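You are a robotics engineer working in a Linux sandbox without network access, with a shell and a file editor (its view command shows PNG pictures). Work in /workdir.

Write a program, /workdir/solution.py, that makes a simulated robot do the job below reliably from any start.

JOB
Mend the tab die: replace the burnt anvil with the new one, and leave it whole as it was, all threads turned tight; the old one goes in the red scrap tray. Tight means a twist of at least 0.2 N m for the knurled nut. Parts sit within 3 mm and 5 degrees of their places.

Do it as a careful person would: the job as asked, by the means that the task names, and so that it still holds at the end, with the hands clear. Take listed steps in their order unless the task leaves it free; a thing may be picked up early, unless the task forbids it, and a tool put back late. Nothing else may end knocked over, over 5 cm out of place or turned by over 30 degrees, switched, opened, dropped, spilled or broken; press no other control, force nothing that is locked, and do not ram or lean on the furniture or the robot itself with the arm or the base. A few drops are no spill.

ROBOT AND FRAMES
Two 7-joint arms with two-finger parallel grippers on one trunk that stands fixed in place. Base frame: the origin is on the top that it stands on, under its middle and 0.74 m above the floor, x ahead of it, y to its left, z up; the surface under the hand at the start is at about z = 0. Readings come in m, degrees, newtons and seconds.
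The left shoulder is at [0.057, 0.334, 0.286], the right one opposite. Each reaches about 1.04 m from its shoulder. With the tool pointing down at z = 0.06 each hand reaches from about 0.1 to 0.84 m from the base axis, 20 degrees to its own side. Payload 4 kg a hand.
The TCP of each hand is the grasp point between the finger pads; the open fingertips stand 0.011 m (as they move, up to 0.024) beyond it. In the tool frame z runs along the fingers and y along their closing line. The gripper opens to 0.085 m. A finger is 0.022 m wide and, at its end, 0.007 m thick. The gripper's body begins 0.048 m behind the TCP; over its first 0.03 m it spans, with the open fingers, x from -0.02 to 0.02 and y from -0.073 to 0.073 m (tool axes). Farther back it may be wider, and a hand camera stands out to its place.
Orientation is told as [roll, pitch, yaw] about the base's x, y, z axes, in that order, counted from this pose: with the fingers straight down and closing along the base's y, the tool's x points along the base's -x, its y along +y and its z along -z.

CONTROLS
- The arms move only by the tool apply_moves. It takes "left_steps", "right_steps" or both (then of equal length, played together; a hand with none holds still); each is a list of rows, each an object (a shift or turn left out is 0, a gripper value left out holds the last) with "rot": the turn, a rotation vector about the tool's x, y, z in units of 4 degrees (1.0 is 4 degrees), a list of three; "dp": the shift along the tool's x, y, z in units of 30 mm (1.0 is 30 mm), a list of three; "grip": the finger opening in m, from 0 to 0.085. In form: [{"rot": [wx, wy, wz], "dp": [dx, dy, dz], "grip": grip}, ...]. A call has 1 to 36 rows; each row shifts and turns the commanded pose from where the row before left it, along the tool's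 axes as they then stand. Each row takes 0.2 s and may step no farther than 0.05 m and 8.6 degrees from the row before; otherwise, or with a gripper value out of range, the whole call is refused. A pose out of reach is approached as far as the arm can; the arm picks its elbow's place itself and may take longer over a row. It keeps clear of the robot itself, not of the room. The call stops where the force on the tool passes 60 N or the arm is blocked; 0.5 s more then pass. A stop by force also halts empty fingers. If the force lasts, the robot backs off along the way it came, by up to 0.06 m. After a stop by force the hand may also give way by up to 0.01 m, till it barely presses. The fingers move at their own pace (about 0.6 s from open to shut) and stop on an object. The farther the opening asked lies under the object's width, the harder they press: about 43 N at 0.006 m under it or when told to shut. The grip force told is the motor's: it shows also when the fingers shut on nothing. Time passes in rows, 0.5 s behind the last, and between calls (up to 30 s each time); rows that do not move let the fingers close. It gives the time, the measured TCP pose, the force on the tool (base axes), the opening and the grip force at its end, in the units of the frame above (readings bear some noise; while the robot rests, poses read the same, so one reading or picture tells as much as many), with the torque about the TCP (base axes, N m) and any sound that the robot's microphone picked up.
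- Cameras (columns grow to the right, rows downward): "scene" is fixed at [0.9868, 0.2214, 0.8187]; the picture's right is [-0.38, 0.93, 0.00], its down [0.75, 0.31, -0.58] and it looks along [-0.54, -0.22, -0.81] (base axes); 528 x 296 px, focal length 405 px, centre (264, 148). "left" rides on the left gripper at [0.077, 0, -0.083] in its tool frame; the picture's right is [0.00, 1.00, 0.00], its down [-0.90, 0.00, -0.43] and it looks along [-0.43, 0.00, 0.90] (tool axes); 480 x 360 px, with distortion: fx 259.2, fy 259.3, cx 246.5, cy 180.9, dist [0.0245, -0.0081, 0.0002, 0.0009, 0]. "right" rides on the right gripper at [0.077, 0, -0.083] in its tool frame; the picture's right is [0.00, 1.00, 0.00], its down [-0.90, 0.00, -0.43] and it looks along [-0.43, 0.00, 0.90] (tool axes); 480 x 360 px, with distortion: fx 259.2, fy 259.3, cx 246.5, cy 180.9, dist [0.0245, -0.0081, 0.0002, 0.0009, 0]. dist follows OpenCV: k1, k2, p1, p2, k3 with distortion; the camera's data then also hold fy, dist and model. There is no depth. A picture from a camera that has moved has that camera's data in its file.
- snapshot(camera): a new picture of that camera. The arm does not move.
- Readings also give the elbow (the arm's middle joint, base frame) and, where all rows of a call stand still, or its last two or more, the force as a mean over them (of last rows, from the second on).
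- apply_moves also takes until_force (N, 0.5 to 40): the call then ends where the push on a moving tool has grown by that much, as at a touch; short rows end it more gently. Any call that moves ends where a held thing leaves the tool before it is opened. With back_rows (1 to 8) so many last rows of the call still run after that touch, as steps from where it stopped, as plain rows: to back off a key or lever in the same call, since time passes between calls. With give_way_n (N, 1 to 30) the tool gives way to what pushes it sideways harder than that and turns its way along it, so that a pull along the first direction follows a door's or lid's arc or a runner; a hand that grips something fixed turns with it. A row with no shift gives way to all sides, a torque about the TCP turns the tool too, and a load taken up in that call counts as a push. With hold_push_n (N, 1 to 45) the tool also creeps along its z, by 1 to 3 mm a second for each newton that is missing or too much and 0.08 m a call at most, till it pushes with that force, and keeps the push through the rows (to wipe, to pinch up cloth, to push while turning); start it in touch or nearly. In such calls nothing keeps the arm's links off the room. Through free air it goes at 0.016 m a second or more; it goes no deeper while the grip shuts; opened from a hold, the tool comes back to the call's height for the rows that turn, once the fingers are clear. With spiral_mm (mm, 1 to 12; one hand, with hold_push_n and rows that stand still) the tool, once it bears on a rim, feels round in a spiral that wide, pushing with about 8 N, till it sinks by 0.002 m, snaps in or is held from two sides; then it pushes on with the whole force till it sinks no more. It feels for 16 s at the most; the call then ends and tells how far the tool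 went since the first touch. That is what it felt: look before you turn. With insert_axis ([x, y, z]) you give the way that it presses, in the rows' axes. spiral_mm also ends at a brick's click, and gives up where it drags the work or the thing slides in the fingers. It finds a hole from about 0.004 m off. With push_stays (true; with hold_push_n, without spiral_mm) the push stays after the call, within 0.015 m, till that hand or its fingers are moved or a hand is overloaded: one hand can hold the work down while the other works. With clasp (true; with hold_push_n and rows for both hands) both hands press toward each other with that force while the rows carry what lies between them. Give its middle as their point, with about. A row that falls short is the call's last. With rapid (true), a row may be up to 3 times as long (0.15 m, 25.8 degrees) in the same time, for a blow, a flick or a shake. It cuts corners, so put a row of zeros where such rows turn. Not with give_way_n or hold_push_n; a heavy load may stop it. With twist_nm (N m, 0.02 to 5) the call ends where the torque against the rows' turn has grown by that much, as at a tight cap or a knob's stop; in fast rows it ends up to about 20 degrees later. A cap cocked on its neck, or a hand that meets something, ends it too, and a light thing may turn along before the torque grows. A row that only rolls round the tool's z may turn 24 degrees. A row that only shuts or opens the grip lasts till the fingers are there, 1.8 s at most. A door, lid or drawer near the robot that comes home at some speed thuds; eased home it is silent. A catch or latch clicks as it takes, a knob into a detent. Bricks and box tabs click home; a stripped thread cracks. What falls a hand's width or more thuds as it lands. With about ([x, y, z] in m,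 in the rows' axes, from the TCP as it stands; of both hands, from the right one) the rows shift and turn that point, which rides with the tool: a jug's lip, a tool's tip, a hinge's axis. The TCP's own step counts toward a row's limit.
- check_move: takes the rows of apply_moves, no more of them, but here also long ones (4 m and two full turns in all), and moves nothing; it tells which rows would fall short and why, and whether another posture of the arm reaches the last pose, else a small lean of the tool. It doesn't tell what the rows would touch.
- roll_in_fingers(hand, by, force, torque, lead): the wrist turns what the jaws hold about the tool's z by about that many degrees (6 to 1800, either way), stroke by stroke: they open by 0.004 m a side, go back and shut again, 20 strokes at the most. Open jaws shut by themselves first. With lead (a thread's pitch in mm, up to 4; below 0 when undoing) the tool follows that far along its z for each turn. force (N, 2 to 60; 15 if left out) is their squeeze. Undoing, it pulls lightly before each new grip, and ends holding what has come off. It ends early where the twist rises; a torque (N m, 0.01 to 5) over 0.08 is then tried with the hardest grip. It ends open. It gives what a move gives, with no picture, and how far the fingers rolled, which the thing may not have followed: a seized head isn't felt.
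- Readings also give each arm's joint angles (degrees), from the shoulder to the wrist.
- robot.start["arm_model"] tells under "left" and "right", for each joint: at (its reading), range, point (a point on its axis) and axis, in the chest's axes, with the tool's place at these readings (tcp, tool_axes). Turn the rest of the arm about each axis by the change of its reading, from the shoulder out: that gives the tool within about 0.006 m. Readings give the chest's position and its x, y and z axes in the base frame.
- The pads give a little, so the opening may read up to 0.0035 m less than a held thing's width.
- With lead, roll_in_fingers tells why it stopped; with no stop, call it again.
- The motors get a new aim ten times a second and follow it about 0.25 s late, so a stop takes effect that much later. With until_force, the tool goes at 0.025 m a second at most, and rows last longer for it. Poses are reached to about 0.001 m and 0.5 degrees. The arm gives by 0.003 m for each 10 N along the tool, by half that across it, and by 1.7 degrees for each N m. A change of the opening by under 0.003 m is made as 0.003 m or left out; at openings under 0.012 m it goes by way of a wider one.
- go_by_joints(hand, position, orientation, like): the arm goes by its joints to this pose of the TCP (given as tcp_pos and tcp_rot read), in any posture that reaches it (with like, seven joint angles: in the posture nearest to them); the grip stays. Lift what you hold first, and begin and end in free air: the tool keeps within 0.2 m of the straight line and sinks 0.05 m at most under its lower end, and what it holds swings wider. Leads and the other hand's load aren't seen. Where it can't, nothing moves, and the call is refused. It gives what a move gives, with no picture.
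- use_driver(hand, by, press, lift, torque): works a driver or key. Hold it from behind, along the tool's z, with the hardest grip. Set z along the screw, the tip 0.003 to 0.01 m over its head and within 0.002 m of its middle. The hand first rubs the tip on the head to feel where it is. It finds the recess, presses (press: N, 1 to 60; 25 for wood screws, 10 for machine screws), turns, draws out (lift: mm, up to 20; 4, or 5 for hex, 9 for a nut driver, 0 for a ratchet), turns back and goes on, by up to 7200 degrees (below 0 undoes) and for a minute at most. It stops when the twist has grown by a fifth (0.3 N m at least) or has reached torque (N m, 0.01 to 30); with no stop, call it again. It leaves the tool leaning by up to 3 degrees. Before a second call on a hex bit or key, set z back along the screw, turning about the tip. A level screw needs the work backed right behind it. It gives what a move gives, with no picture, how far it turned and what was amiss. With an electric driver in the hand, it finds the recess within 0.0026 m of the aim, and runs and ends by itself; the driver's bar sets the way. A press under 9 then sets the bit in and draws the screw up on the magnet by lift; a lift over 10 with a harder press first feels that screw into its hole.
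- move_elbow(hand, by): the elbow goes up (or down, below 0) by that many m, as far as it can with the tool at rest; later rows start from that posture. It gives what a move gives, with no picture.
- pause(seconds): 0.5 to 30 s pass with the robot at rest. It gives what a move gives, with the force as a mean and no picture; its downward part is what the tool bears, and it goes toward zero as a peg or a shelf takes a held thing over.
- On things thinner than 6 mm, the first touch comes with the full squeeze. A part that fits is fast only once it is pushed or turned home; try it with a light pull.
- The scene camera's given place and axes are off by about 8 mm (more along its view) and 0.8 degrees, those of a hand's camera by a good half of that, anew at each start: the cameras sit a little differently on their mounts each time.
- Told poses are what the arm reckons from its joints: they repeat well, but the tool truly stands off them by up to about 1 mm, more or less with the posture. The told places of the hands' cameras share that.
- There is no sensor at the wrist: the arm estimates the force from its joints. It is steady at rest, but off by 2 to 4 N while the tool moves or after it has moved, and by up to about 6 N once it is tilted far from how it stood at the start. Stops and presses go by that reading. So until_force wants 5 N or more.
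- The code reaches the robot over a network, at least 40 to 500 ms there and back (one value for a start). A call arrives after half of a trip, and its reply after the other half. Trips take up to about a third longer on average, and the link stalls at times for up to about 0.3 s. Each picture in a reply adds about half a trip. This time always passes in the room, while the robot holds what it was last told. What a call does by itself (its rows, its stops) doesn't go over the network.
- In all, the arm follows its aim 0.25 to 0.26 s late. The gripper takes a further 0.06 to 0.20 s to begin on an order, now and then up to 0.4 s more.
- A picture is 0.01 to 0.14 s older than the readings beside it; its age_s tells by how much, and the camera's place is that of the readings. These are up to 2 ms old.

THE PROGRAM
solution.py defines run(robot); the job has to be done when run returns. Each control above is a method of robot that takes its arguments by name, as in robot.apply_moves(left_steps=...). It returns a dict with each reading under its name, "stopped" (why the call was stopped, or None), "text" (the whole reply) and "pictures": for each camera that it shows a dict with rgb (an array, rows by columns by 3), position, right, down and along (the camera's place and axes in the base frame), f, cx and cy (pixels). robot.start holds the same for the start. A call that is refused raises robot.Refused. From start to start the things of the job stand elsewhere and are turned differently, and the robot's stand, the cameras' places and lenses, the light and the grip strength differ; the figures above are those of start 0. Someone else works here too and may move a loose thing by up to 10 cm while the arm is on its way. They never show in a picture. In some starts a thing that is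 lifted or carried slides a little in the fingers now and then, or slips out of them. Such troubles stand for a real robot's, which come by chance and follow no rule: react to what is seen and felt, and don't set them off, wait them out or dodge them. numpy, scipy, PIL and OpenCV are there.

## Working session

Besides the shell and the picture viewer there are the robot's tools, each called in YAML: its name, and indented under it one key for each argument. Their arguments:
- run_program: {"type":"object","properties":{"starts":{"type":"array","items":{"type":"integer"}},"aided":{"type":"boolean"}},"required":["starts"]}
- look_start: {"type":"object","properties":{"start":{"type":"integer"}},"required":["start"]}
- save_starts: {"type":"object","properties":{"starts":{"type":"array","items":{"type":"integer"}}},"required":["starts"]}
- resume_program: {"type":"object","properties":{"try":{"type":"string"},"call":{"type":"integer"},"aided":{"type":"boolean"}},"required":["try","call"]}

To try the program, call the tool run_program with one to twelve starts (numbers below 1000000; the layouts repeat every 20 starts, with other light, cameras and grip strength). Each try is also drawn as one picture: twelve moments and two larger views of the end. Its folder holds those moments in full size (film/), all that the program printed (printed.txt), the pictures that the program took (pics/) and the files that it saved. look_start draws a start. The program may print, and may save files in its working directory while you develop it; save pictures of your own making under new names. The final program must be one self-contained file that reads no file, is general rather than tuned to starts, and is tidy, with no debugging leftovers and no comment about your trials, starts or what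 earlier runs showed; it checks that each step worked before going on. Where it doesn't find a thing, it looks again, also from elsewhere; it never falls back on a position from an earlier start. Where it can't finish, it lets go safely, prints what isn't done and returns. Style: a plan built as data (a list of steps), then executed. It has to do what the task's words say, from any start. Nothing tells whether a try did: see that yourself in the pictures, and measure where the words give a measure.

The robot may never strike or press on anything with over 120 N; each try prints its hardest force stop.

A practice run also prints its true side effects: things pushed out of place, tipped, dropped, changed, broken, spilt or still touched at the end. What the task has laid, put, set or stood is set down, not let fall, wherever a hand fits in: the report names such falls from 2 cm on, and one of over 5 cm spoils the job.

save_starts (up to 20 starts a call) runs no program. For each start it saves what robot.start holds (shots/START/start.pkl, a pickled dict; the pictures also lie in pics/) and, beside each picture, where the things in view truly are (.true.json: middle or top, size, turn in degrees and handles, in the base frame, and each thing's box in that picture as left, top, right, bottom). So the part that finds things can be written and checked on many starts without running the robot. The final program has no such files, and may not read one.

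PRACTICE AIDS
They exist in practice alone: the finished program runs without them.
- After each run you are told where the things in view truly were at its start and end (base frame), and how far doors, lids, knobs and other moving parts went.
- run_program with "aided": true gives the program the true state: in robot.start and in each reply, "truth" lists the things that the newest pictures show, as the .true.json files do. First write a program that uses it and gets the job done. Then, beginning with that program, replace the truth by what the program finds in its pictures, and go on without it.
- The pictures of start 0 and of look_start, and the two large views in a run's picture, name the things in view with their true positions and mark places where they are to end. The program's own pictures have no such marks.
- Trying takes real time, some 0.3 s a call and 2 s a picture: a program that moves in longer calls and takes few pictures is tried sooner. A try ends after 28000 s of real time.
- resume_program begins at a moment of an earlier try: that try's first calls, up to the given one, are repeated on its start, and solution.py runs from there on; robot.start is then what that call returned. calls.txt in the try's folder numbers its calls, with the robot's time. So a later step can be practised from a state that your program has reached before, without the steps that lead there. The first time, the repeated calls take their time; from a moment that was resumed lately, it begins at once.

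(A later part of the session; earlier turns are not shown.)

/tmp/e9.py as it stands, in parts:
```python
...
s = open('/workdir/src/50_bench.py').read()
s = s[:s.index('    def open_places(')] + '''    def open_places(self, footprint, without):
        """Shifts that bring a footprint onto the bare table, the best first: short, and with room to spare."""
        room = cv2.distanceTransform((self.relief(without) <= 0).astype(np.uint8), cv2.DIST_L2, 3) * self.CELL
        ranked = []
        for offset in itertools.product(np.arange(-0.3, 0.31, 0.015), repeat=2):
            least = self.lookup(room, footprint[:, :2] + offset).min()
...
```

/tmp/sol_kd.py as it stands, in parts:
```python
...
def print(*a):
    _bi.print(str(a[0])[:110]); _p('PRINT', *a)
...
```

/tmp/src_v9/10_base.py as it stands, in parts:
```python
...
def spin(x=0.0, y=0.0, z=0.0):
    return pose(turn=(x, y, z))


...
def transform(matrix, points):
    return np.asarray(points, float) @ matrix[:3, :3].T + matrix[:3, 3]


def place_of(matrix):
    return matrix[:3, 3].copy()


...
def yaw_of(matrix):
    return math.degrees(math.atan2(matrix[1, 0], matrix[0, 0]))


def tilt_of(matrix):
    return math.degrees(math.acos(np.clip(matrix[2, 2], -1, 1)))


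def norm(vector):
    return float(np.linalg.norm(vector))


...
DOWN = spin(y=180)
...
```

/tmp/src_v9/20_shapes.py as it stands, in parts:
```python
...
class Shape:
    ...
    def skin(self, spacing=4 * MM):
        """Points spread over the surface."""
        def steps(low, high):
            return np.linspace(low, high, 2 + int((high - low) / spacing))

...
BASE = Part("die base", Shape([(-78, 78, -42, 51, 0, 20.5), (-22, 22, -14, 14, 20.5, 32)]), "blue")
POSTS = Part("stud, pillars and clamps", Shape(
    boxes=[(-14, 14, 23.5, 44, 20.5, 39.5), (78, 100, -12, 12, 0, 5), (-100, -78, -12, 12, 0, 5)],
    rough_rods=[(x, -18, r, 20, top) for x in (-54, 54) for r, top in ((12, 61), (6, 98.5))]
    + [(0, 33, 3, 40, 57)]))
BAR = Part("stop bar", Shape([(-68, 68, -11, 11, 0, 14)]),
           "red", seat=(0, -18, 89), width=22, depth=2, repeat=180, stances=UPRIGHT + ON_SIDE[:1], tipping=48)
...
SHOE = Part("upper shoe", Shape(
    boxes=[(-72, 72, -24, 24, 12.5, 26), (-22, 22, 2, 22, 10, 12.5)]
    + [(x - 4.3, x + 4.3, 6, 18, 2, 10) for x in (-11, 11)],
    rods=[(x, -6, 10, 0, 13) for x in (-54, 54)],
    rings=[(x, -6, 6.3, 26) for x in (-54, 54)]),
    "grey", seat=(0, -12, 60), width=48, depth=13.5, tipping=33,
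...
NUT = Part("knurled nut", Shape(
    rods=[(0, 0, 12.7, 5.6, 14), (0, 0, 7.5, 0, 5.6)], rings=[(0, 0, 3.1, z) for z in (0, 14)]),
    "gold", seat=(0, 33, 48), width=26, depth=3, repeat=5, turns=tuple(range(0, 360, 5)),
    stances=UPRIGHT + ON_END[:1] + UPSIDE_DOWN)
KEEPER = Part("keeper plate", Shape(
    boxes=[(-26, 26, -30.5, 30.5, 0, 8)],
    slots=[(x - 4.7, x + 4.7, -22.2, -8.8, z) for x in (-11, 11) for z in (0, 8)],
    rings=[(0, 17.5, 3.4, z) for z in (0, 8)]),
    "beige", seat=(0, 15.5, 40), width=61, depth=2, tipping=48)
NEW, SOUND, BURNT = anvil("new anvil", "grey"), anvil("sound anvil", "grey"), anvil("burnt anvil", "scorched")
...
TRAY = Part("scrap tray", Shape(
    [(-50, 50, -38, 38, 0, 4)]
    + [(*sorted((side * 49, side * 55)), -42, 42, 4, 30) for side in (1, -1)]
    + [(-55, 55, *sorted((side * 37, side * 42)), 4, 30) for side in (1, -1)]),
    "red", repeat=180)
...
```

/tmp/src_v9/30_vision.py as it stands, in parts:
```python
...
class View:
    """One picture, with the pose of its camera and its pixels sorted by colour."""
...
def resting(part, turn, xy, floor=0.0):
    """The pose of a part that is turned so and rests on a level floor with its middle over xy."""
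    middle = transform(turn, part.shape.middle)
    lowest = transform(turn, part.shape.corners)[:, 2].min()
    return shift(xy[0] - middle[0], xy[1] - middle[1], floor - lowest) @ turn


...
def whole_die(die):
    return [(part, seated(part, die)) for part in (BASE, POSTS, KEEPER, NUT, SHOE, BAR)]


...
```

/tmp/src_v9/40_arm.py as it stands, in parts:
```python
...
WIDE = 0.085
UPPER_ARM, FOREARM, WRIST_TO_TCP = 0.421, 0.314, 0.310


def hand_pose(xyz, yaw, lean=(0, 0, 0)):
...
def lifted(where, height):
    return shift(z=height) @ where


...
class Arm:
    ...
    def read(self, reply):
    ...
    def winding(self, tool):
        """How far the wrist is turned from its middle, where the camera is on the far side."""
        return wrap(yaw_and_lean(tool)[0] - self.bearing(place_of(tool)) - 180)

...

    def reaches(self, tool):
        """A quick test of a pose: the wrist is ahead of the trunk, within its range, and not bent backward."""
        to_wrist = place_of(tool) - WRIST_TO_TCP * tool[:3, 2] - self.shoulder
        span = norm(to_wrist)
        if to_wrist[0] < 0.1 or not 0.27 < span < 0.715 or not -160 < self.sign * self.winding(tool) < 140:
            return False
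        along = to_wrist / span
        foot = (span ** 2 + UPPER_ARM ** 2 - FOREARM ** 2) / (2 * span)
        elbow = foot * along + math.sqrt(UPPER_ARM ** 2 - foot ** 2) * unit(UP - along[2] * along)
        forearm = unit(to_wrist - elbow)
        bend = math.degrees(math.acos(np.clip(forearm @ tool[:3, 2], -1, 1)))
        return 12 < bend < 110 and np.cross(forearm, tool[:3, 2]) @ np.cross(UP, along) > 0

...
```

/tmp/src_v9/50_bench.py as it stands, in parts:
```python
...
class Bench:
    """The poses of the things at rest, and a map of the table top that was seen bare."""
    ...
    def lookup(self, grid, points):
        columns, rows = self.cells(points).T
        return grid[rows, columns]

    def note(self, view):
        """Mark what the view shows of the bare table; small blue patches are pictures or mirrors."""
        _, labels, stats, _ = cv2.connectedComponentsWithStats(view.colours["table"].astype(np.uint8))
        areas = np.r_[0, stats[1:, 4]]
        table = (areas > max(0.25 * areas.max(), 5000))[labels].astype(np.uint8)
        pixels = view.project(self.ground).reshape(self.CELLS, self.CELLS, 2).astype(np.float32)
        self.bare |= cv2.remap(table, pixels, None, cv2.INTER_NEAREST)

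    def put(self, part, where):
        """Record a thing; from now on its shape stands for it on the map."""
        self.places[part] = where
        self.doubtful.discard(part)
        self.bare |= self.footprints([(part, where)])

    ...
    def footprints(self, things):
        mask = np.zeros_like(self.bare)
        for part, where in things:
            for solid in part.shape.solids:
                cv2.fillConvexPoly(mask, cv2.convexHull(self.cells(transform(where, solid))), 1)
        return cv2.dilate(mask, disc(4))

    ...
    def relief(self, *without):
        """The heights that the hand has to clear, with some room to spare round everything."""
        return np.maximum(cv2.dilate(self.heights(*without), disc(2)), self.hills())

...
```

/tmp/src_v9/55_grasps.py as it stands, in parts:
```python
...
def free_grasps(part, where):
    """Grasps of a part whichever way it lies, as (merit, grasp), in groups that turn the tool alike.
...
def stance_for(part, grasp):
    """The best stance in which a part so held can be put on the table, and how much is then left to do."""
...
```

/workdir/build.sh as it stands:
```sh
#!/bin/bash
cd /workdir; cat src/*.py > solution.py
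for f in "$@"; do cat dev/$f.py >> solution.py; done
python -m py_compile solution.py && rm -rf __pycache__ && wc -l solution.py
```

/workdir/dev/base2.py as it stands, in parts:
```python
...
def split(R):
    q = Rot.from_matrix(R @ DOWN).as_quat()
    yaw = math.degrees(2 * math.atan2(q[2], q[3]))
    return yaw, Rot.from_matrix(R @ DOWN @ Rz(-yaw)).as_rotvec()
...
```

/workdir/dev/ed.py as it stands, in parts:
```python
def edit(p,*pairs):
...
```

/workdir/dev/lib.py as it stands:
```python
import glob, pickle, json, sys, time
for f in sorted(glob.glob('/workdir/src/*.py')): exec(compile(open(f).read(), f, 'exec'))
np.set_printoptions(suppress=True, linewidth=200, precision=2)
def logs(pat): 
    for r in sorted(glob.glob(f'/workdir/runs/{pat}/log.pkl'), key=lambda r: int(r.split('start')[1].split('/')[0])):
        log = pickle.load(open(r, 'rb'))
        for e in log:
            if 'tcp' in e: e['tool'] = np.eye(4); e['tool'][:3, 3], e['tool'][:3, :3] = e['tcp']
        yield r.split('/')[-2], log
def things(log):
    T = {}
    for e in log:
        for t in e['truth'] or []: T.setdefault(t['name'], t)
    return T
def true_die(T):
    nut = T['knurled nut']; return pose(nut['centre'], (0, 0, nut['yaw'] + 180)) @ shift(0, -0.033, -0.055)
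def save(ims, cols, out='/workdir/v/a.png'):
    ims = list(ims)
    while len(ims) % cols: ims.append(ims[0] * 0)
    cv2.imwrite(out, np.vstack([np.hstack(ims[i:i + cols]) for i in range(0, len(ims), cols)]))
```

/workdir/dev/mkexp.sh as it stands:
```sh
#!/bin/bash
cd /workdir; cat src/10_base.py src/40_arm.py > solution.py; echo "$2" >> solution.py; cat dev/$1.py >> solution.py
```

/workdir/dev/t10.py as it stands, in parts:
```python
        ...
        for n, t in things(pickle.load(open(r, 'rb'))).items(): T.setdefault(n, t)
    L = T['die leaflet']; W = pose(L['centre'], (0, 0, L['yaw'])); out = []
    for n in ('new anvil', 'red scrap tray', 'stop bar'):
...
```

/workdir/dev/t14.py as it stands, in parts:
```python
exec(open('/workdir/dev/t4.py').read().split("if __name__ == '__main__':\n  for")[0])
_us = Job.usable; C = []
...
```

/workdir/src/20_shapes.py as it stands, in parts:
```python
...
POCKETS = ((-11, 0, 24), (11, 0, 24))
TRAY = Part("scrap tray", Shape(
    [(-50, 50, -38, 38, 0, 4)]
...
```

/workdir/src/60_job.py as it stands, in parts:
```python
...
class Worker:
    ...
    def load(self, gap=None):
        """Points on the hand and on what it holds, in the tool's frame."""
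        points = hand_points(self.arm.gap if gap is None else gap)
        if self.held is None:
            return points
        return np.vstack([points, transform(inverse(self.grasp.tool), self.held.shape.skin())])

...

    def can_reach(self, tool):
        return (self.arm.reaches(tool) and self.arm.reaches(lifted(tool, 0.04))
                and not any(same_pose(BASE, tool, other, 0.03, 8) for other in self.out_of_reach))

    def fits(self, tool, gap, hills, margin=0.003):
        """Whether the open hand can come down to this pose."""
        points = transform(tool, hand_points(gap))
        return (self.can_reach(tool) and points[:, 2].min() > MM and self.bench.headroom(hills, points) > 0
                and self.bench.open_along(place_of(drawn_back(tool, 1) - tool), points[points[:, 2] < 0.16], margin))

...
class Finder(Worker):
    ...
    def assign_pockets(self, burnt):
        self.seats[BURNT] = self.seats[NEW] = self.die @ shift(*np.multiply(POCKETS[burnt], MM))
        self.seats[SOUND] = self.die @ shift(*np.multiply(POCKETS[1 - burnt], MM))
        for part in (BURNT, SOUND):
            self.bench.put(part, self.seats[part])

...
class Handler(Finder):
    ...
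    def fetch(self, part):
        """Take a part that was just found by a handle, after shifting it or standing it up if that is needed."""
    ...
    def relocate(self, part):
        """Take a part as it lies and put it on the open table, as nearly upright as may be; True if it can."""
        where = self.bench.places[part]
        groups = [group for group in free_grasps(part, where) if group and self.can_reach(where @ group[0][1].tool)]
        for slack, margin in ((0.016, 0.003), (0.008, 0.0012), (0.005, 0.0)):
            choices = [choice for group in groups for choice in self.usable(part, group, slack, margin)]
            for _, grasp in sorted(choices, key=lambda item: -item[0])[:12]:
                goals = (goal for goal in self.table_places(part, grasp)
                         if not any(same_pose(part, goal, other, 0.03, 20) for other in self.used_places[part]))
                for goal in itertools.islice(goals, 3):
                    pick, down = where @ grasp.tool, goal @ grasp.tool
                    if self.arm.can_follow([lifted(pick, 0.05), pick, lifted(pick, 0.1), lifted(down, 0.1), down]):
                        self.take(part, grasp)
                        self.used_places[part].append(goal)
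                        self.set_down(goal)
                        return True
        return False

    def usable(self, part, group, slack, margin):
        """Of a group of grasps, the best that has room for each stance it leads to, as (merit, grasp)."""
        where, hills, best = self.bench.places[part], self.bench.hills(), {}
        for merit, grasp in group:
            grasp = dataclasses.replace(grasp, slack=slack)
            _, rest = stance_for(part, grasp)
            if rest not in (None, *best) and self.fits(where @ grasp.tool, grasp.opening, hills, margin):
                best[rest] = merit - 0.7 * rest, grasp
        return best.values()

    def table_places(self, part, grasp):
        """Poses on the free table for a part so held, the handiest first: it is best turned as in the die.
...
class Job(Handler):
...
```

View /workdir/runs/048_start2610/film.png

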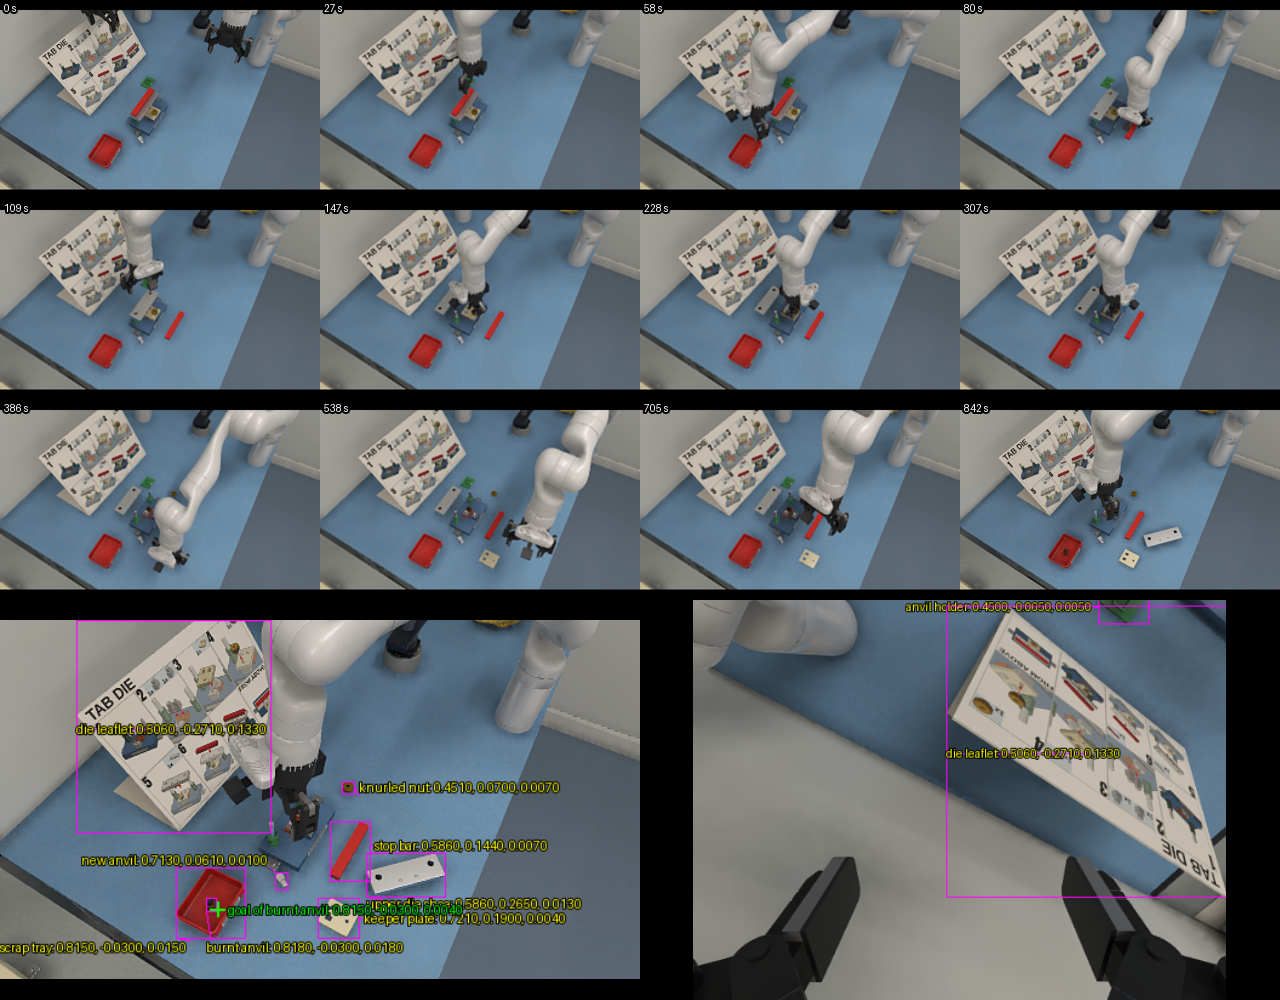

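```bash
cd /workdir && cat dev/t23.py; sed -n 180,278p runs/048_start2610/out.txt | grep -v judge | cut -c1-170 | head -90; ls -d runs/*start*10 runs/*start*[13579]0
```

```text
import os; os.environ['OMP_NUM_THREADS']=os.environ['OPENBLAS_NUM_THREADS']='1'
exec(open('/workdir/dev/lib.py').read()); cv2.setNumThreads(1)
if len(sys.argv) > 2: exec(open(sys.argv[2]).read())
P = {p.name: p for p in (BASE, POSTS, BAR, SHOE, NUT, KEEPER, NEW, BURNT, SOUND, TRAY)}
class FakeArm(Arm):
    def __init__(s): s.side='left'; s.sign=1; s.shoulder=np.array([0.057,0.334,0.286]); s.gap=0.085
    def can_follow(s, t): return True
def flex(arm, tool):
    w = place_of(tool) - WRIST_TO_TCP * tool[:3, 2] - arm.shoulder; span = norm(w); a = w / span
    foot = (span ** 2 + UPPER_ARM ** 2 - FOREARM ** 2) / (2 * span); el = foot * a + math.sqrt(max(UPPER_ARM ** 2 - foot ** 2, 0)) * unit(UP - a[2] * a)
    f = unit(w - el); side = unit(np.cross(UP, w)); return tool[:3, 2] @ np.cross(side, f)
SC = {}
for run in ('032_start1060', '032_start1075', '030_start1029'):
    log = next(logs(run))[1]; i = max(i for i, e in enumerate(log) if e['tag'].startswith('tell')); e = log[i]
    b = Bench(place_of(e['places']['die base']))
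    for x in log[1:i + 1]:
        if x['gap']: b.note(View(x['pic'], x['gap'], e['mount'], e['tint']))
    SC[run] = e['places'], b.bare
def plan(case):
    run, name, si, yaw = case; part = P[name]; places, bare = SC[run]
    job = Job(None); job.arm = FakeArm(); job.die = places['die base']; job.bench = Bench(place_of(job.die)); job.bench.bare[:] = bare
    job.seats = dict(whole_die(job.die)); job.assign_pockets(0)
    for n, w in places.items(): job.bench.put(P[n], w)
    job.bench.put(part, resting(part, job.die @ spin(z=yaw) @ ST[name][si], transform(places[name], part.shape.middle)))
    steps = []
    def take(p, g): job.w = job.bench.places.pop(p); job.g = g; steps.append([flex(job.arm, job.w @ g.tool), 1, 0, tilt_of(job.w @ g.tool @ DOWN), 0])
    def down(goal):
        steps[-1][1:3] = flex(job.arm, goal @ job.g.tool), norm((goal - job.w)[:2, 3]); steps[-1][4] = tilt_of(goal @ job.g.tool @ DOWN)
        if 0.5 < goal[2, 2] < 0.99: goal = resting(part, spin(z=yaw_of(goal)), place_of(goal))
        job.bench.put(part, goal)
    job.take = take; job.set_down = down; job.find = lambda p: None; t0 = time.process_time()
    try: job.fetch(part); ok = True
    except Trouble: ok = False
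    return case, ok, np.array(steps).reshape(-1, 5), time.process_time() - t0
ST = {'keeper plate': [spin(x=180), spin(x=90), spin()], 'upper shoe': [spin(x=57.5), spin(x=-90), spin(x=180)], 'stop bar': [spin(x=90), spin(x=180), spin()],
      'knurled nut': [spin(x=180), spin(x=90)], 'new anvil': [spin(x=90), spin(y=90)]}
cases = [(r, n, si, yaw + 60 * k) for k, r in enumerate(SC) for n in ST for si in range(len(ST[n])) for yaw in (10, 190)]
import multiprocessing as mp
with mp.Pool(int(os.environ.get('J', 4))) as pool: R = pool.map(plan, cases, 1)
pickle.dump(R, open(f'/tmp/chain_{sys.argv[1]}.pkl', 'wb'))
for n in ST:
    for si in range(len(ST[n])):
        r = [x for x in R if x[0][1:3] == (n, si)]; good = [x[2] for x in r if x[1]]; S = np.vstack(good + [np.zeros((0, 5))]); mv = S[S[:, 2] > 0]
        print(f"{n[:12]:12} {si} ok {len(good)}/{len(r)} regrasps {np.mean([len(g) - 1 for g in good] or [0]):.1f} twisted {sum((g[:, :2] < 0).any() for g in good)} carry {mv[:, 2].mean() if len(mv) else 0:.2f} lean {mv[:, 3].mean() if len(mv) else 0:.0f}/{mv[:, 4].mean() if len(mv) else 0:.0f} cpu {max(x[3] for x in r):.0f}")
STEP stale cpu 22
STEP find keeper cpu 22
  #125 apply  [720.9 190.7 124.4] [  0.2   0.1 180. ] F [-0.1 -1.4 -1. ] gap 0.0853 J 60 -1 79 -11 
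  #126 picture 31
  #127 apply  [721.1 190.4 123.9] [ 0.  -0.3 97.9] F [ 1.  -1.2 -1. ] gap 0.0853 J 62 12 80 66 
  #128 picture 32
  #129 apply  [721.5 190.6 123.7] [  -0.2   -0.2 -112.5] F [ 0.3 -0.1  0. ] gap 0.0853 J 61 -12 80 -75 
  #130 picture 33
STEP show cpu 27
STEP noway cpu 27
  #131 apply  [720.5 190.5 139.7] [  -0.3   -0.2 -179.6] F [ 0.  -3.  -0.5] gap 0.0853 J 60 -1 82 -12 
  #132 picture 34
  #133 apply  [720.3 189.8 139.8] [-0.3  0.2 97.4] F [-0.2 -2.4 -0.2] gap 0.0853 J 60 11 81 66 
  #134 picture 35
  #135 apply  [720.8 190.9 139.4] [  -0.1    0.1 -112.2] F [-0.1 -1.9  0.8] gap 0.0853 J 60 -12 82 -75 
  #136 picture 36
  #137 apply  [703.3 405.7 214.5] [  -0.2   -0.2 -161.5] F [-0.7 -1.  -0.5] gap 0.0853 J 53 -4 87 -10 
  #138 picture 37
  #139 apply  [702.4 405.4 155.1] [ -0.2  -0.2 116.5] F [-0.5 -2.6 -0.1] gap 0.0853 J 54 8 78 66 
  #140 picture 38
  #141 apply  [702.7 406.4 227.9] [ -0.1  -0.2 -93.8] F [ 0.4 -0.2 -1.4] gap 0.0853 J 52 -13 90 -74 
  #142 picture 39
  #143 apply  [646.  392.4 144.3] [   0.     0.1 -162. ] F [-1.1 -0.8 -0.3] gap 0.0853 J 46 -2 66 -11 
  #144 picture 40
  #145 apply  [645.5 392.2 144.1] [  0.2  -0.2 115.3] F [ 0.4 -2.2 -0.4] gap 0.0853 J 47 14 68 62 
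  #146 picture 41
  #147 apply  [645.7 392.2 183.5] [ -0.1   0.2 -94.5] F [ 0.1 -1.5  0.3] gap 0.0853 J 44 -12 73 -72 
  #148 picture 42
  #149 apply  [702.4 291.6 190.5] [   2.5   10.  -171.4] F [ 0.  -1.2  0. ] gap 0.0853 J 43 0 62 -12 
  #150 picture 43
  #151 apply  [701.9 291.6 190.4] [ -9.4   3.1 105.9] F [-1.  -0.4  0.4] gap 0.0853 J 46 18 64 60 
  #152 picture 44
  #153 apply  [701.7 291.4 190.1] [   9.7    1.9 -103.9] F [-0.6 -0.7  0.7] gap 0.0853 J 44 -11 63 -72 
  #154 picture 45
  #155 apply  [658.  119.3 144.8] [  0.3  -0.2 172.7] F [-0.4 -1.8  0.2] gap 0.0853 J 52 4 74 -14 
  #156 picture 46
  #157 apply  [658.4 119.5 144.1] [ 0.  -0.2 90.2] F [ 0.5 -1.4  0.4] gap 0.0853 J 54 18 75 61 
  #158 picture 47
  #159 apply  [658.2 119.4 143.7] [   0.1    0.  -119.5] F [ 0.  -0.8  0. ] gap 0.0853 J 52 -9 74 -75 
  #160 picture 48
  #161 apply  [640.3 136.3 144. ] [  0.    0.  173.5] F [-0.4 -1.2  0.4] gap 0.0853 J 49 5 70 -15 
  #162 picture 49
  #163 apply  [640.2 136.2 144.1] [-0.1 -0.1 91.2] F [-0.4 -0.9  0.6] gap 0.0853 J 51 20 71 59 
  #164 picture 50
  #165 apply  [640.2 136.3 143.9] [  -0.1   -0.2 -118.9] F [ 1.  -1.6  0.7] gap 0.0853 J 49 -9 70 -74 
  #166 picture 51
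  #167 apply  [635.3 113.7 143.9] [ -0.1  -0.1 171.6] F [ 0.4 -0.7 -0.1] gap 0.0853 J 50 4 70 -14 
  #168 picture 52
  #169 apply  [635.5 113.3 143.8] [-0.2  0.1 89. ] F [ 0.3 -1.5 -0.7] gap 0.0853 J 52 20 72 59 
  #170 picture 53
  #171 apply  [635.6 113.2 143.5] [  -0.3   -0.1 -120.8] F [ 0.7 -0.4 -0.2] gap 0.0853 J 50 -8 71 -75 
  #172 picture 54
  #173 apply  [691.  197.2 248.7] [  0.   10.2 167.7] F [-1.5 -1.3  0.3] gap 0.0853 J 42 4 71 -2 
  #174 picture 55
  #175 apply  [588.9 -63.7 143.7] [ -0.2  -0.2 155.6] F [-0.1 -1.4  1. ] gap 0.0853 J 57 6 79 -15 
  #176 picture 56
  #177 apply  [590.6 -63.8 144. ] [ 0.   0.3 73.2] F [ 0.1 -1.1 -0.2] gap 0.0853 J 59 18 80 62 
  #178 picture 57
  #179 apply  [590.6 -64.2 143.9] [  -0.1    0.2 -136.7] F [-1.4 -1.3  0.1] gap 0.0853 J 57 -4 79 -78 
  #180 picture 58
  #181 check every row is in reach
  #182 apply  [584.5 -80.1  51.5] [   0.    -0.3 -180. ] F [-0.5 -1.  -1.1] gap 0.0645 J 63 3 69 -39 
  #183 picture 59
  #184 apply  [583.7 -80.6  51.6] [  -0.2    0.2 -180. ] F [-0.3 -0.7 -0.4] gap 0.0645 J 63 3 68 -40 
  #185 apply {'until_force': 10} [583.8 -80.6  30.7] [  -0.2    0.2 -180. ] F [ 0.1 -0.5  0.4] gap 0.0645 J 64 3 66 -40 
    FEEL left 0.0
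  #186 apply  [583.6 -80.6  30.9] [  -0.2    0.1 -180. ] F [-1.4 -0.2  0.7] gap 0.048 J 64 3 66 -40 
  #187 apply  [583.8 -80.6  50.2] [  -0.3    0.1 -180. ] F [-0.6 -1.1 -3.4] gap 0.048 J 63 3 68 -39 
  #188 apply  [584.3 264.3  56.4] [  0.   -0.4 134.9] F [-0.1 -1.5 -2.6] gap 0.048 J 47 14 48 27 
  #189 picture 60
    GRASP upper shoe slide [-0. -0. -0.] [ 0. -0. -0.] err [-0.3  0.3 -0.4] yaw -0.1 tilt 0.3/1
  #190 apply  [584.8 265.9  56.1] [  0.1   0.1 134.9] F [-0.1 -2.  -2.2] gap 0.048 J 47 14 48 27 
  #191 apply {'until_force': 8} [585.1 265.6  30.9] [  0.1   0.1 135. ] F [-1.8 -1.  -1.9] gap 0.048 J 49 14 45 27 stopped in row 16 (left hand): the force on the tool ch
    FEEL left -0.1
  #192 apply  [585.2 265.5  31. ] [  0.1   0.1 135. ] F [-1.1 -1.4  0.1] gap 0.0645 J 49 14 45 27 
  #193 apply  [585.  266.   65.3] [  0.1   0.1 135. ] F [ 0.3 -1.8 -0.2] gap 0.0645 J 46 14 49 28 
STEP show cpu 500
runs/014_start10
runs/014_start10
runs/017_start10
runs/017_start10
runs/018_start10
runs/018_start10
runs/032_start1070
runs/033_start1070
runs/034_start1070
runs/048_start2610
runs/048_start2610
```

```bash
cd /workdir && cat > dev/t25.py <<'EOF'
import os; os.environ['OMP_NUM_THREADS']=os.environ['OPENBLAS_NUM_THREADS']='1'
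exec(open('/workdir/dev/lib.py').read())
P = {p.name: p for p in (BASE, POSTS, BAR, SHOE, NUT, KEEPER, NEW, BURNT, SOUND, TRAY)}
class FakeArm(Arm):
    def __init__(s): s.side='left'; s.sign=1; s.shoulder=np.array([0.057,0.334,0.286]); s.gap=0.085
    def can_follow(s, t): return True
def state(run, i):
    log = next(logs(run))[1]; e = log[i]
    job = Job(None); job.arm = FakeArm(); job.die = e['places']['die base']; job.bench = Bench(place_of(job.die))
    job.seats = dict(whole_die(job.die)); job.assign_pockets(0); job.bench.places.clear()
    for x in log[1:i + 1]:
        if x['gap']: job.bench.note(View(x['pic'], x['gap'], e['mount'], e['tint']))
    for x in log[1:i + 1]:
        for n, w in x['places'].items(): job.bench.bare |= job.bench.footprints([(P[n], w)]) if x is log[i] or x is log[10] else 0
    for n, w in e['places'].items(): job.bench.put(P[n], w)
    return job, log
if __name__ == '__main__':
    for r, l in logs('0[13]*_start*0'):
        t = things(l).get('new anvil')
        if t and int(r.split('start')[1]) % 20 == 10: print(r, t['centre'], t['yaw'], t['tilt'])
    job, log = state('048_start2610', 70); part = NEW; where = job.bench.places[part]
    print(where)
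    groups = [g for g in free_grasps(part, where) if g]
    print(len(groups), 'groups')
    for g in groups:
        tool = where @ g[0][1].tool
        reach = job.can_reach(tool)
        us = [list(job.usable(part, g, s, m)) for s, m in ((0.016, 0.003), (0.008, 0.0012), (0.005, 0.0))] if reach else []
        if reach: print('wind', round(job.arm.winding(tool)), 'lean', round(tilt_of(tool @ DOWN)), [[(round(m, 2), stance_for(part, x)[1], len(list(itertools.islice(job.table_places(part, x), 1)))) for m, x in u] for u in us])
EOF
python dev/t25.py
```

```text
017_start10 [0.713, 0.061, 0.01] -27.0 90
018_start10 [0.713, 0.061, 0.01] -27.0 90
014_start10 [0.713, 0.061, 0.01] -27.0 90
[[-0.9  -0.    0.43  0.71]
 [ 0.43 -0.    0.9   0.05]
 [ 0.    1.    0.    0.01]
 [ 0.    0.    0.    1.  ]]
44 groups
wind -3 lean 18 [[], [], []]
```

```bash
cd /workdir && sed -n '/STEP set the new anvil/,/STEP see that/p' runs/034_start1070/out.txt | grep -v judge | cut -c1-150 | head -30; cat > /tmp/t.py <<'EOF'
__name__='x'
exec(open('/workdir/dev/t25.py').read())
job, log = state('048_start2610', 70); part = NEW; where = job.bench.places[part]
for g in [g for g in free_grasps(part, where) if g]:
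    tool = where @ g[0][1].tool; arm = job.arm
    sp = [norm(place_of(t) - WRIST_TO_TCP * t[:3, 2] - arm.shoulder) for t in (tool, lifted(tool, 0.04))]
    print('wind', round(arm.winding(tool)), 'lean', round(tilt_of(tool @ DOWN)), 'z', tool[:3,2], 'w', round(g[0][1].width*1000), 'span', np.round(sp,3).tolist(), arm.reaches(tool), arm.reaches(lifted(tool,0.04)))
EOF
python /tmp/t.py
```

```text
wind -92 lean 0 z [ 0.  0. -1.] w 14 span [0.712, 0.715] True False
wind -93 lean 18 z [-0.13 -0.28 -0.95] w 14 span [0.722, 0.724] False False
wind -92 lean 18 z [ 0.13  0.28 -0.95] w 14 span [0.714, 0.717] True False
wind -93 lean 30 z [-0.21 -0.45 -0.87] w 14 span [0.734, 0.736] False False
wind -92 lean 30 z [ 0.21  0.45 -0.87] w 14 span [0.722, 0.723] False False
wind -93 lean 36 z [-0.25 -0.53 -0.81] w 14 span [0.742, 0.742] False False
wind -92 lean 36 z [ 0.25  0.53 -0.81] w 14 span [0.728, 0.728] False False
wind -93 lean 54 z [-0.35 -0.73 -0.59] w 14 span [0.771, 0.767] False False
wind -91 lean 54 z [ 0.35  0.73 -0.59] w 14 span [0.752, 0.748] False False
wind -93 lean 60 z [-0.37 -0.78 -0.5 ] w 14 span [0.782, 0.777] False False
wind -91 lean 60 z [ 0.37  0.78 -0.5 ] w 14 span [0.761, 0.756] False False
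wind 88 lean 0 z [-0. -0. -1.] w 14 span [0.712, 0.715] True False
wind 88 lean 18 z [ 0.13  0.28 -0.95] w 14 span [0.714, 0.717] True False
wind 87 lean 18 z [-0.13 -0.28 -0.95] w 14 span [0.722, 0.724] False False
wind 88 lean 30 z [ 0.21  0.45 -0.87] w 14 span [0.722, 0.723] False False
wind 87 lean 30 z [-0.21 -0.45 -0.87] w 14 span [0.734, 0.736] False False
wind 88 lean 36 z [ 0.25  0.53 -0.81] w 14 span [0.728, 0.728] False False
wind 87 lean 36 z [-0.25 -0.53 -0.81] w 14 span [0.742, 0.742] False False
wind 89 lean 54 z [ 0.35  0.73 -0.59] w 14 span [0.752, 0.748] False False
wind 87 lean 54 z [-0.35 -0.73 -0.59] w 14 span [0.771, 0.767] False False
wind 89 lean 60 z [ 0.37  0.78 -0.5 ] w 14 span [0.761, 0.756] False False
wind 87 lean 60 z [-0.37 -0.78 -0.5 ] w 14 span [0.782, 0.777] False False
wind 177 lean 0 z [ 0. -0. -1.] w 28 span [0.712, 0.715] False False
wind 177 lean 18 z [-0.28  0.13 -0.95] w 28 span [0.81, 0.813] False False
wind 177 lean 18 z [ 0.28 -0.13 -0.95] w 28 span [0.612, 0.615] False False
wind 177 lean 30 z [-0.45  0.21 -0.87] w 28 span [0.871, 0.872] False False
wind 177 lean 30 z [ 0.45 -0.21 -0.87] w 28 span [0.55, 0.552] False False
wind 177 lean 36 z [-0.53  0.25 -0.81] w 28 span [0.899, 0.899] False False
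wind 177 lean 36 z [ 0.53 -0.25 -0.81] w 28 span [0.522, 0.522] False False
wind 177 lean 54 z [-0.73  0.35 -0.59] w 28 span [0.974, 0.971] False False
wind 177 lean 54 z [ 0.73 -0.35 -0.59] w 28 span [0.459, 0.453] False False
wind 177 lean 60 z [-0.78  0.37 -0.5 ] w 28 span [0.995, 0.991] False False
wind 177 lean 60 z [ 0.78 -0.37 -0.5 ] w 28 span [0.448, 0.439] False False
wind -3 lean 0 z [-0.  0. -1.] w 28 span [0.712, 0.715] True False
wind -3 lean 18 z [ 0.28 -0.13 -0.95] w 28 span [0.612, 0.615] True True
wind -3 lean 18 z [-0.28  0.13 -0.95] w 28 span [0.81, 0.813] False False
wind -3 lean 30 z [ 0.45 -0.21 -0.87] w 28 span [0.55, 0.552] False True
wind -3 lean 30 z [-0.45  0.21 -0.87] w 28 span [0.871, 0.872] False False
wind -3 lean 36 z [ 0.53 -0.25 -0.81] w 28 span [0.522, 0.522] False False
wind -3 lean 36 z [-0.53  0.25 -0.81] w 28 span [0.899, 0.899] False False
wind -3 lean 54 z [ 0.73 -0.35 -0.59] w 28 span [0.459, 0.453] False False
wind -3 lean 54 z [-0.73  0.35 -0.59] w 28 span [0.974, 0.971] False False
wind -3 lean 60 z [ 0.78 -0.37 -0.5 ] w 28 span [0.448, 0.439] False False
wind -3 lean 60 z [-0.78  0.37 -0.5 ] w 28 span [0.995, 0.991] False Falsesed: can't read runs/034_start1070/out.txt: No such file or directory
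```

```bash
cd /workdir && cat > /tmp/t.py <<'EOF'
exec(open('/workdir/dev/lib.py').read())
seen=set(); lay={}
for f in sorted(glob.glob('/workdir/runs/0[12349]*_start*/log.pkl')):
    r=f.split('/')[-2]
    if int(r[:3])<17: continue
    try: log=pickle.load(open(f,'rb'))
    except Exception: continue
    last={}; s=int(r.split('start')[1])
    for e in log:
        for t in e['truth'] or []:
            n=t['name']; c=t.get('centre') 
            if c is None: continue
            if n=='new anvil' and n not in last: lay.setdefault(s%20,set()).add((tuple(c),t['yaw'],t['tilt']))
            if n in('new anvil','scrap tray','anvil holder','die leaflet') and n in last and norm(np.subtract(c,last[n][0]))>0.01 and not (n=='new anvil' and e['tag'] and (last[n][3] or e['held'] and e['held'][0]==n)):
                print(r,n,last[n][:3],'->',c,t['yaw'],t['tilt'],e['tag'])
            last[n]=(c,t['yaw'],t['tilt'],(n in last and last[n][3]) or bool(e['held'] and e['held'][0]==n))
for k in sorted(lay): print(k,lay[k])
EOF
python /tmp/t.py | cut -c1-200
```

```text
017_start5 new anvil ([0.435, 0.042, 0.014], -172.0, 0) -> [0.432, 0.019, 0.014] -172.0 0 set the new anvil in its pocket
018_start3 new anvil ([0.474, -0.117, 0.014], 171.0, 0) -> [0.539, 0.075, 0.038] 180.0 0 put back the keeper plate
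023_start8 die leaflet ([0.582, -0.001, 0.133], -119.0, 0) -> [0.603, -0.005, 0.133] -124.0 0 put back the upper shoe
035_start2000 new anvil ([0.423, -0.079, 0.014], -96.0, 0) -> [0.596, 0.065, 0.01] -101.0 90 set the new anvil in its pocket
035_start2013 new anvil ([0.519, 0.304, 0.014], 6.0, 0) -> [0.501, 0.305, 0.014] 89.0 0 take off the upper shoe
0 {((0.423, -0.079, 0.014), -96.0, 0)}
1 {((0.587, 0.003, 0.014), 86.0, 0)}
2 {((0.434, 0.328, 0.038), -135.0, 0), ((0.48, 0.451, 0.014), -115.0, 0)}
3 {((0.474, -0.117, 0.014), 171.0, 0)}
4 {((0.42, -0.092, 0.007), 163.0, 90)}
5 {((0.435, 0.042, 0.014), -172.0, 0)}
6 {((0.503, -0.114, 0.014), 77.0, 0)}
7 {((0.537, 0.209, 0.014), -6.0, 0)}
8 {((0.364, 0.257, 0.038), -135.0, 0), ((0.468, 0.262, 0.014), -96.0, 0)}
9 {((0.418, 0.131, 0.014), 145.0, 0)}
10 {((0.713, 0.061, 0.01), -27.0, 90)}
11 {((0.569, 0.234, 0.014), -105.0, 0)}
12 {((0.413, -0.051, 0.014), -46.0, 0)}
13 {((0.519, 0.304, 0.014), 6.0, 0)}
14 {((0.43, 0.149, 0.014), -94.0, 0)}
15 {((0.573, -0.071, 0.014), -10.0, 0)}
16 {((0.45, -0.146, 0.014), -9.0, 0)}
17 {((0.428, -0.167, 0.014), -157.0, 0)}
18 {((0.598, -0.016, 0.014), 39.0, 0), ((0.54, 0.075, 0.038), 0.0, 0)}
19 {((0.464, 0.024, 0.014), -138.0, 0)}
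```

```bash
cd /workdir && cat > /tmp/e.py <<'EOF'
exec(open('/workdir/dev/ed.py').read())
edit('src/40_arm.py',
('''UPPER_ARM, FOREARM, WRIST_TO_TCP = 0.421, 0.314, 0.310
''', '''UPPER_ARM, FOREARM, WRIST_TO_TCP = 0.421, 0.314, 0.310
EASY_SPAN, FULL_SPAN = 0.715, 0.731     # from the shoulder to the wrist
'''),
('def reaches(self, tool):', 'def reaches(self, tool, longest):'),
('not 0.27 < span < 0.715 or', 'not 0.27 < span < longest or'),
)
edit('src/60_job.py',
('''    def can_reach(self, tool):
        return (self.arm.reaches(tool) and self.arm.reaches(lifted(tool, 0.04))
''', '''    def can_reach(self, tool, span=EASY_SPAN):
        return (self.arm.reaches(tool, span) and self.arm.reaches(lifted(tool, 0.04), span)
'''),
('def fits(self, tool, gap, hills, margin=0.003):', 'def fits(self, tool, gap, hills, margin=0.003, span=EASY_SPAN):'),
('return (self.can_reach(tool) and points', 'return (self.can_reach(tool, span) and points'),
('''        groups = [group for group in free_grasps(part, where) if group and self.can_reach(where @ group[0][1].tool)]
''', '''        groups = [group for group in free_grasps(part, where)
                  if group and self.can_reach(where @ group[0][1].tool, FULL_SPAN)]
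'''),
('self.fits(where @ grasp.tool, grasp.opening, hills, margin):', 'self.fits(where @ grasp.tool, grasp.opening, hills, margin, FULL_SPAN):'),
)
EOF
python /tmp/e.py; awk 'length>120' src/*.py; cat > dev/t26.py <<'EOF'
__name__='x'
exec(open('/workdir/dev/t25.py').read()); cv2.setNumThreads(1)
RUNS = {}
for f in sorted(glob.glob('/workdir/runs/0*_start*/log.pkl')):
    r = f.split('/')[-2]
    if int(r[:3]) in (17, 18, 19, 20, 21, 22, 23, 24, 25, 26, 27, 28, 29, 30, 31, 32, 35, 48) and 'set the new anvil' in open(f.replace('log.pkl', 'out.txt')).read(): RUNS[int(r.split('start')[1]) % 20] = r
print(RUNS)
def plan(case):
    lay, k = case; rng = np.random.default_rng(lay * 100 + k); log = next(logs(RUNS[lay]))[1]
    i = min(i for i, e in enumerate(log) if (e['tag'] or '').startswith('set the new anvil')); job, log = state(RUNS[lay], i)
    part = NEW; w0 = job.bench.places[part]
    for _ in range(100):
        d = rng.uniform(-0.1, 0.1, 2) * (k > 0)
        w = resting(part, spin(z=rng.uniform(-180, 180) * (k > 0)) @ w0, transform(w0, part.shape.middle)[:2] + d)
        if norm(d) < 0.1 and (k == 0 or job.bench.lookup(job.bench.relief(part), transform(w, part.shape.skin())).max() <= 0): break
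    job.bench.put(part, w); steps = []
    def take(p, g): job.w = job.bench.places.pop(p); job.g = g; job.p = p; steps.append(p.name[:4])
    def down(goal):
        if 0.5 < goal[2, 2] < 0.99: goal = resting(job.p, spin(z=yaw_of(goal)), place_of(goal))
        job.bench.put(job.p, goal)
    job.take = take; job.set_down = down; job.find = lambda p: job.bench.places[p]; t0 = time.process_time()
    try: job.fetch(part); ok = True
    except Trouble: ok = False
    return lay, k, ok, steps, place_of(w).round(3).tolist(), round(tilt_of(w)), round(time.process_time() - t0)
import multiprocessing as mp
cases = [(l, k) for l in sorted(RUNS) for k in range(int(sys.argv[1]))]
with mp.Pool(3) as pool: R = pool.map(plan, cases, 1)
for l in sorted(RUNS): print(l, [len(r[3]) if r[2] else 'X' for r in R if r[0] == l], [r for r in R if r[0] == l and (not r[2] or set(r[3]) != {'new '})])
EOF
timeout 560 python dev/t26.py 6 | cut -c1-400
```

```text
{0: '035_start2000', 1: '048_start2601', 10: '048_start2610', 11: '035_start2011', 12: '032_start1072', 2: '035_start2002', 3: '032_start1063', 4: '032_start1064', 5: '035_start2005', 6: '032_start1066', 7: '035_start2007', 9: '035_start2009', 19: '032_start1079', 13: '035_start2013', 14: '032_start1074', 15: '032_start1075', 16: '035_start2016', 17: '032_start1077', 18: '032_start1078', 8: '031_sTraceback (most recent call last):
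  File "/workdir/dev/t26.py", line 27, in <module>
    with mp.Pool(3) as pool: R = pool.map(plan, cases, 1)
                                 ~~~~~~~~^^^^^^^^^^^^^^^^
    return self._map_async(func, iterable, mapstar, chunksize).get()
           ~~~~~~~~~~~~~~~~~~~~~~~~~~~~~~~~~~~~~~~~~~~~~~~~~~~~~~~^^
    raise self._value
    put(task)
    ~~~^^^^^^
    self._send_bytes(_ForkingPickler.dumps(obj))
                     ~~~~~~~~~~~~~~~~~~~~~^^^^^
    cls(buf, protocol).dump(obj)
    ~~~~~~~~~~~~~~~~~~~~~~~^^^^^
_pickle.PicklingError: Can't pickle <function plan at 0x7f738ed2b2e0>: import of module 'x' failed
```

```bash
cd /workdir && sed -i "s/^RUNS = {}/__name__='__main__'; RUNS = {}/; s/^print(RUNS)//" dev/t26.py && timeout 570 python dev/t26.py 6 | cut -c1-400
```

```text
multiprocessing.pool.RemoteTraceback: 
"""
Traceback (most recent call last):
  File "/workdir/dev/t26.py", line 10, in plan
    i = min(i for i, e in enumerate(log) if (e['tag'] or '').startswith('set the new anvil')); job, log = state(RUNS[lay], i)
ValueError: min() iterable argument is empty
"""

The above exception was the direct cause of the following exception:

Traceback (most recent call last):
  File "/workdir/dev/t26.py", line 27, in <module>
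    with mp.Pool(3) as pool: R = pool.map(plan, cases, 1)
                                 ~~~~~~~~^^^^^^^^^^^^^^^^
ValueError: min() iterable argument is empty
```

```bash
cd /workdir && sed -i "s/and 'set the new anvil' in open/and 'STEP set the new anvil' in open/" dev/t26.py && timeout 570 python dev/t26.py 6 2>&1 | tail -25 | cut -c1-400
```

```text
0 [1, 1, 1, 2, 2, 2] []
1 [1, 1, 1, 2, 2, 1] []
2 [1, 1, 2, 2, 2, 2] []
3 [1, 2, 1, 2, 1, 1] []
4 [2, 3, 3, 3, 3, 3] []
5 [1, 1, 1, 1, 1, 1] []
6 [1, 2, 2, 1, 2, 1] []
7 [1, 1, 1, 1, 1, 1] []
8 [2, 1, 1, 2, 1, 2] []
9 [1, 1, 1, 1, 1, 2] []
10 [3, 3, 3, 3, 3, 3] []
11 [1, 1, 2, 1, 1, 2] []
12 [2, 1, 2, 2, 1, 1] []
13 [1, 1, 1, 1, 1, 1] []
14 [1, 1, 1, 1, 1, 1] []
15 [1, 1, 1, 2, 1, 2] []
16 [1, 1, 1, 1, 2, 1] []
17 [1, 2, 'X', 1, 2, 1] [(17, 2, False, [], [0.364, -0.233, 0.0], 0, 7)]
18 [1, 2, 2, 1, 1, 1] []
19 [1, 1, 1, 1, 1, 2] []
```

```bash
cd /workdir && ./build.sh && cp -r src /tmp/src_v10 && cp solution.py /tmp/solution_v10.py && (python -m pyflakes solution.py 2>/dev/null || true) && python - <<'EOF'
import ast,re
s=open('/workdir/solution.py').read(); t=ast.parse(s)
names=[n.name for n in ast.walk(t) if isinstance(n,(ast.FunctionDef,ast.ClassDef))]+[x.id for n in t.body if isinstance(n,ast.Assign) for tt in n.targets for x in ast.walk(tt) if isinstance(x,ast.Name)]
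print([n for n in names if len(re.findall(r'\b'+n+r'\b',s))<2])
print(re.findall(r'(?i)truth|aided|debug|trial|pickle|open\(',s))
EOF
```

```text
1802 solution.py
['run']
[]
```

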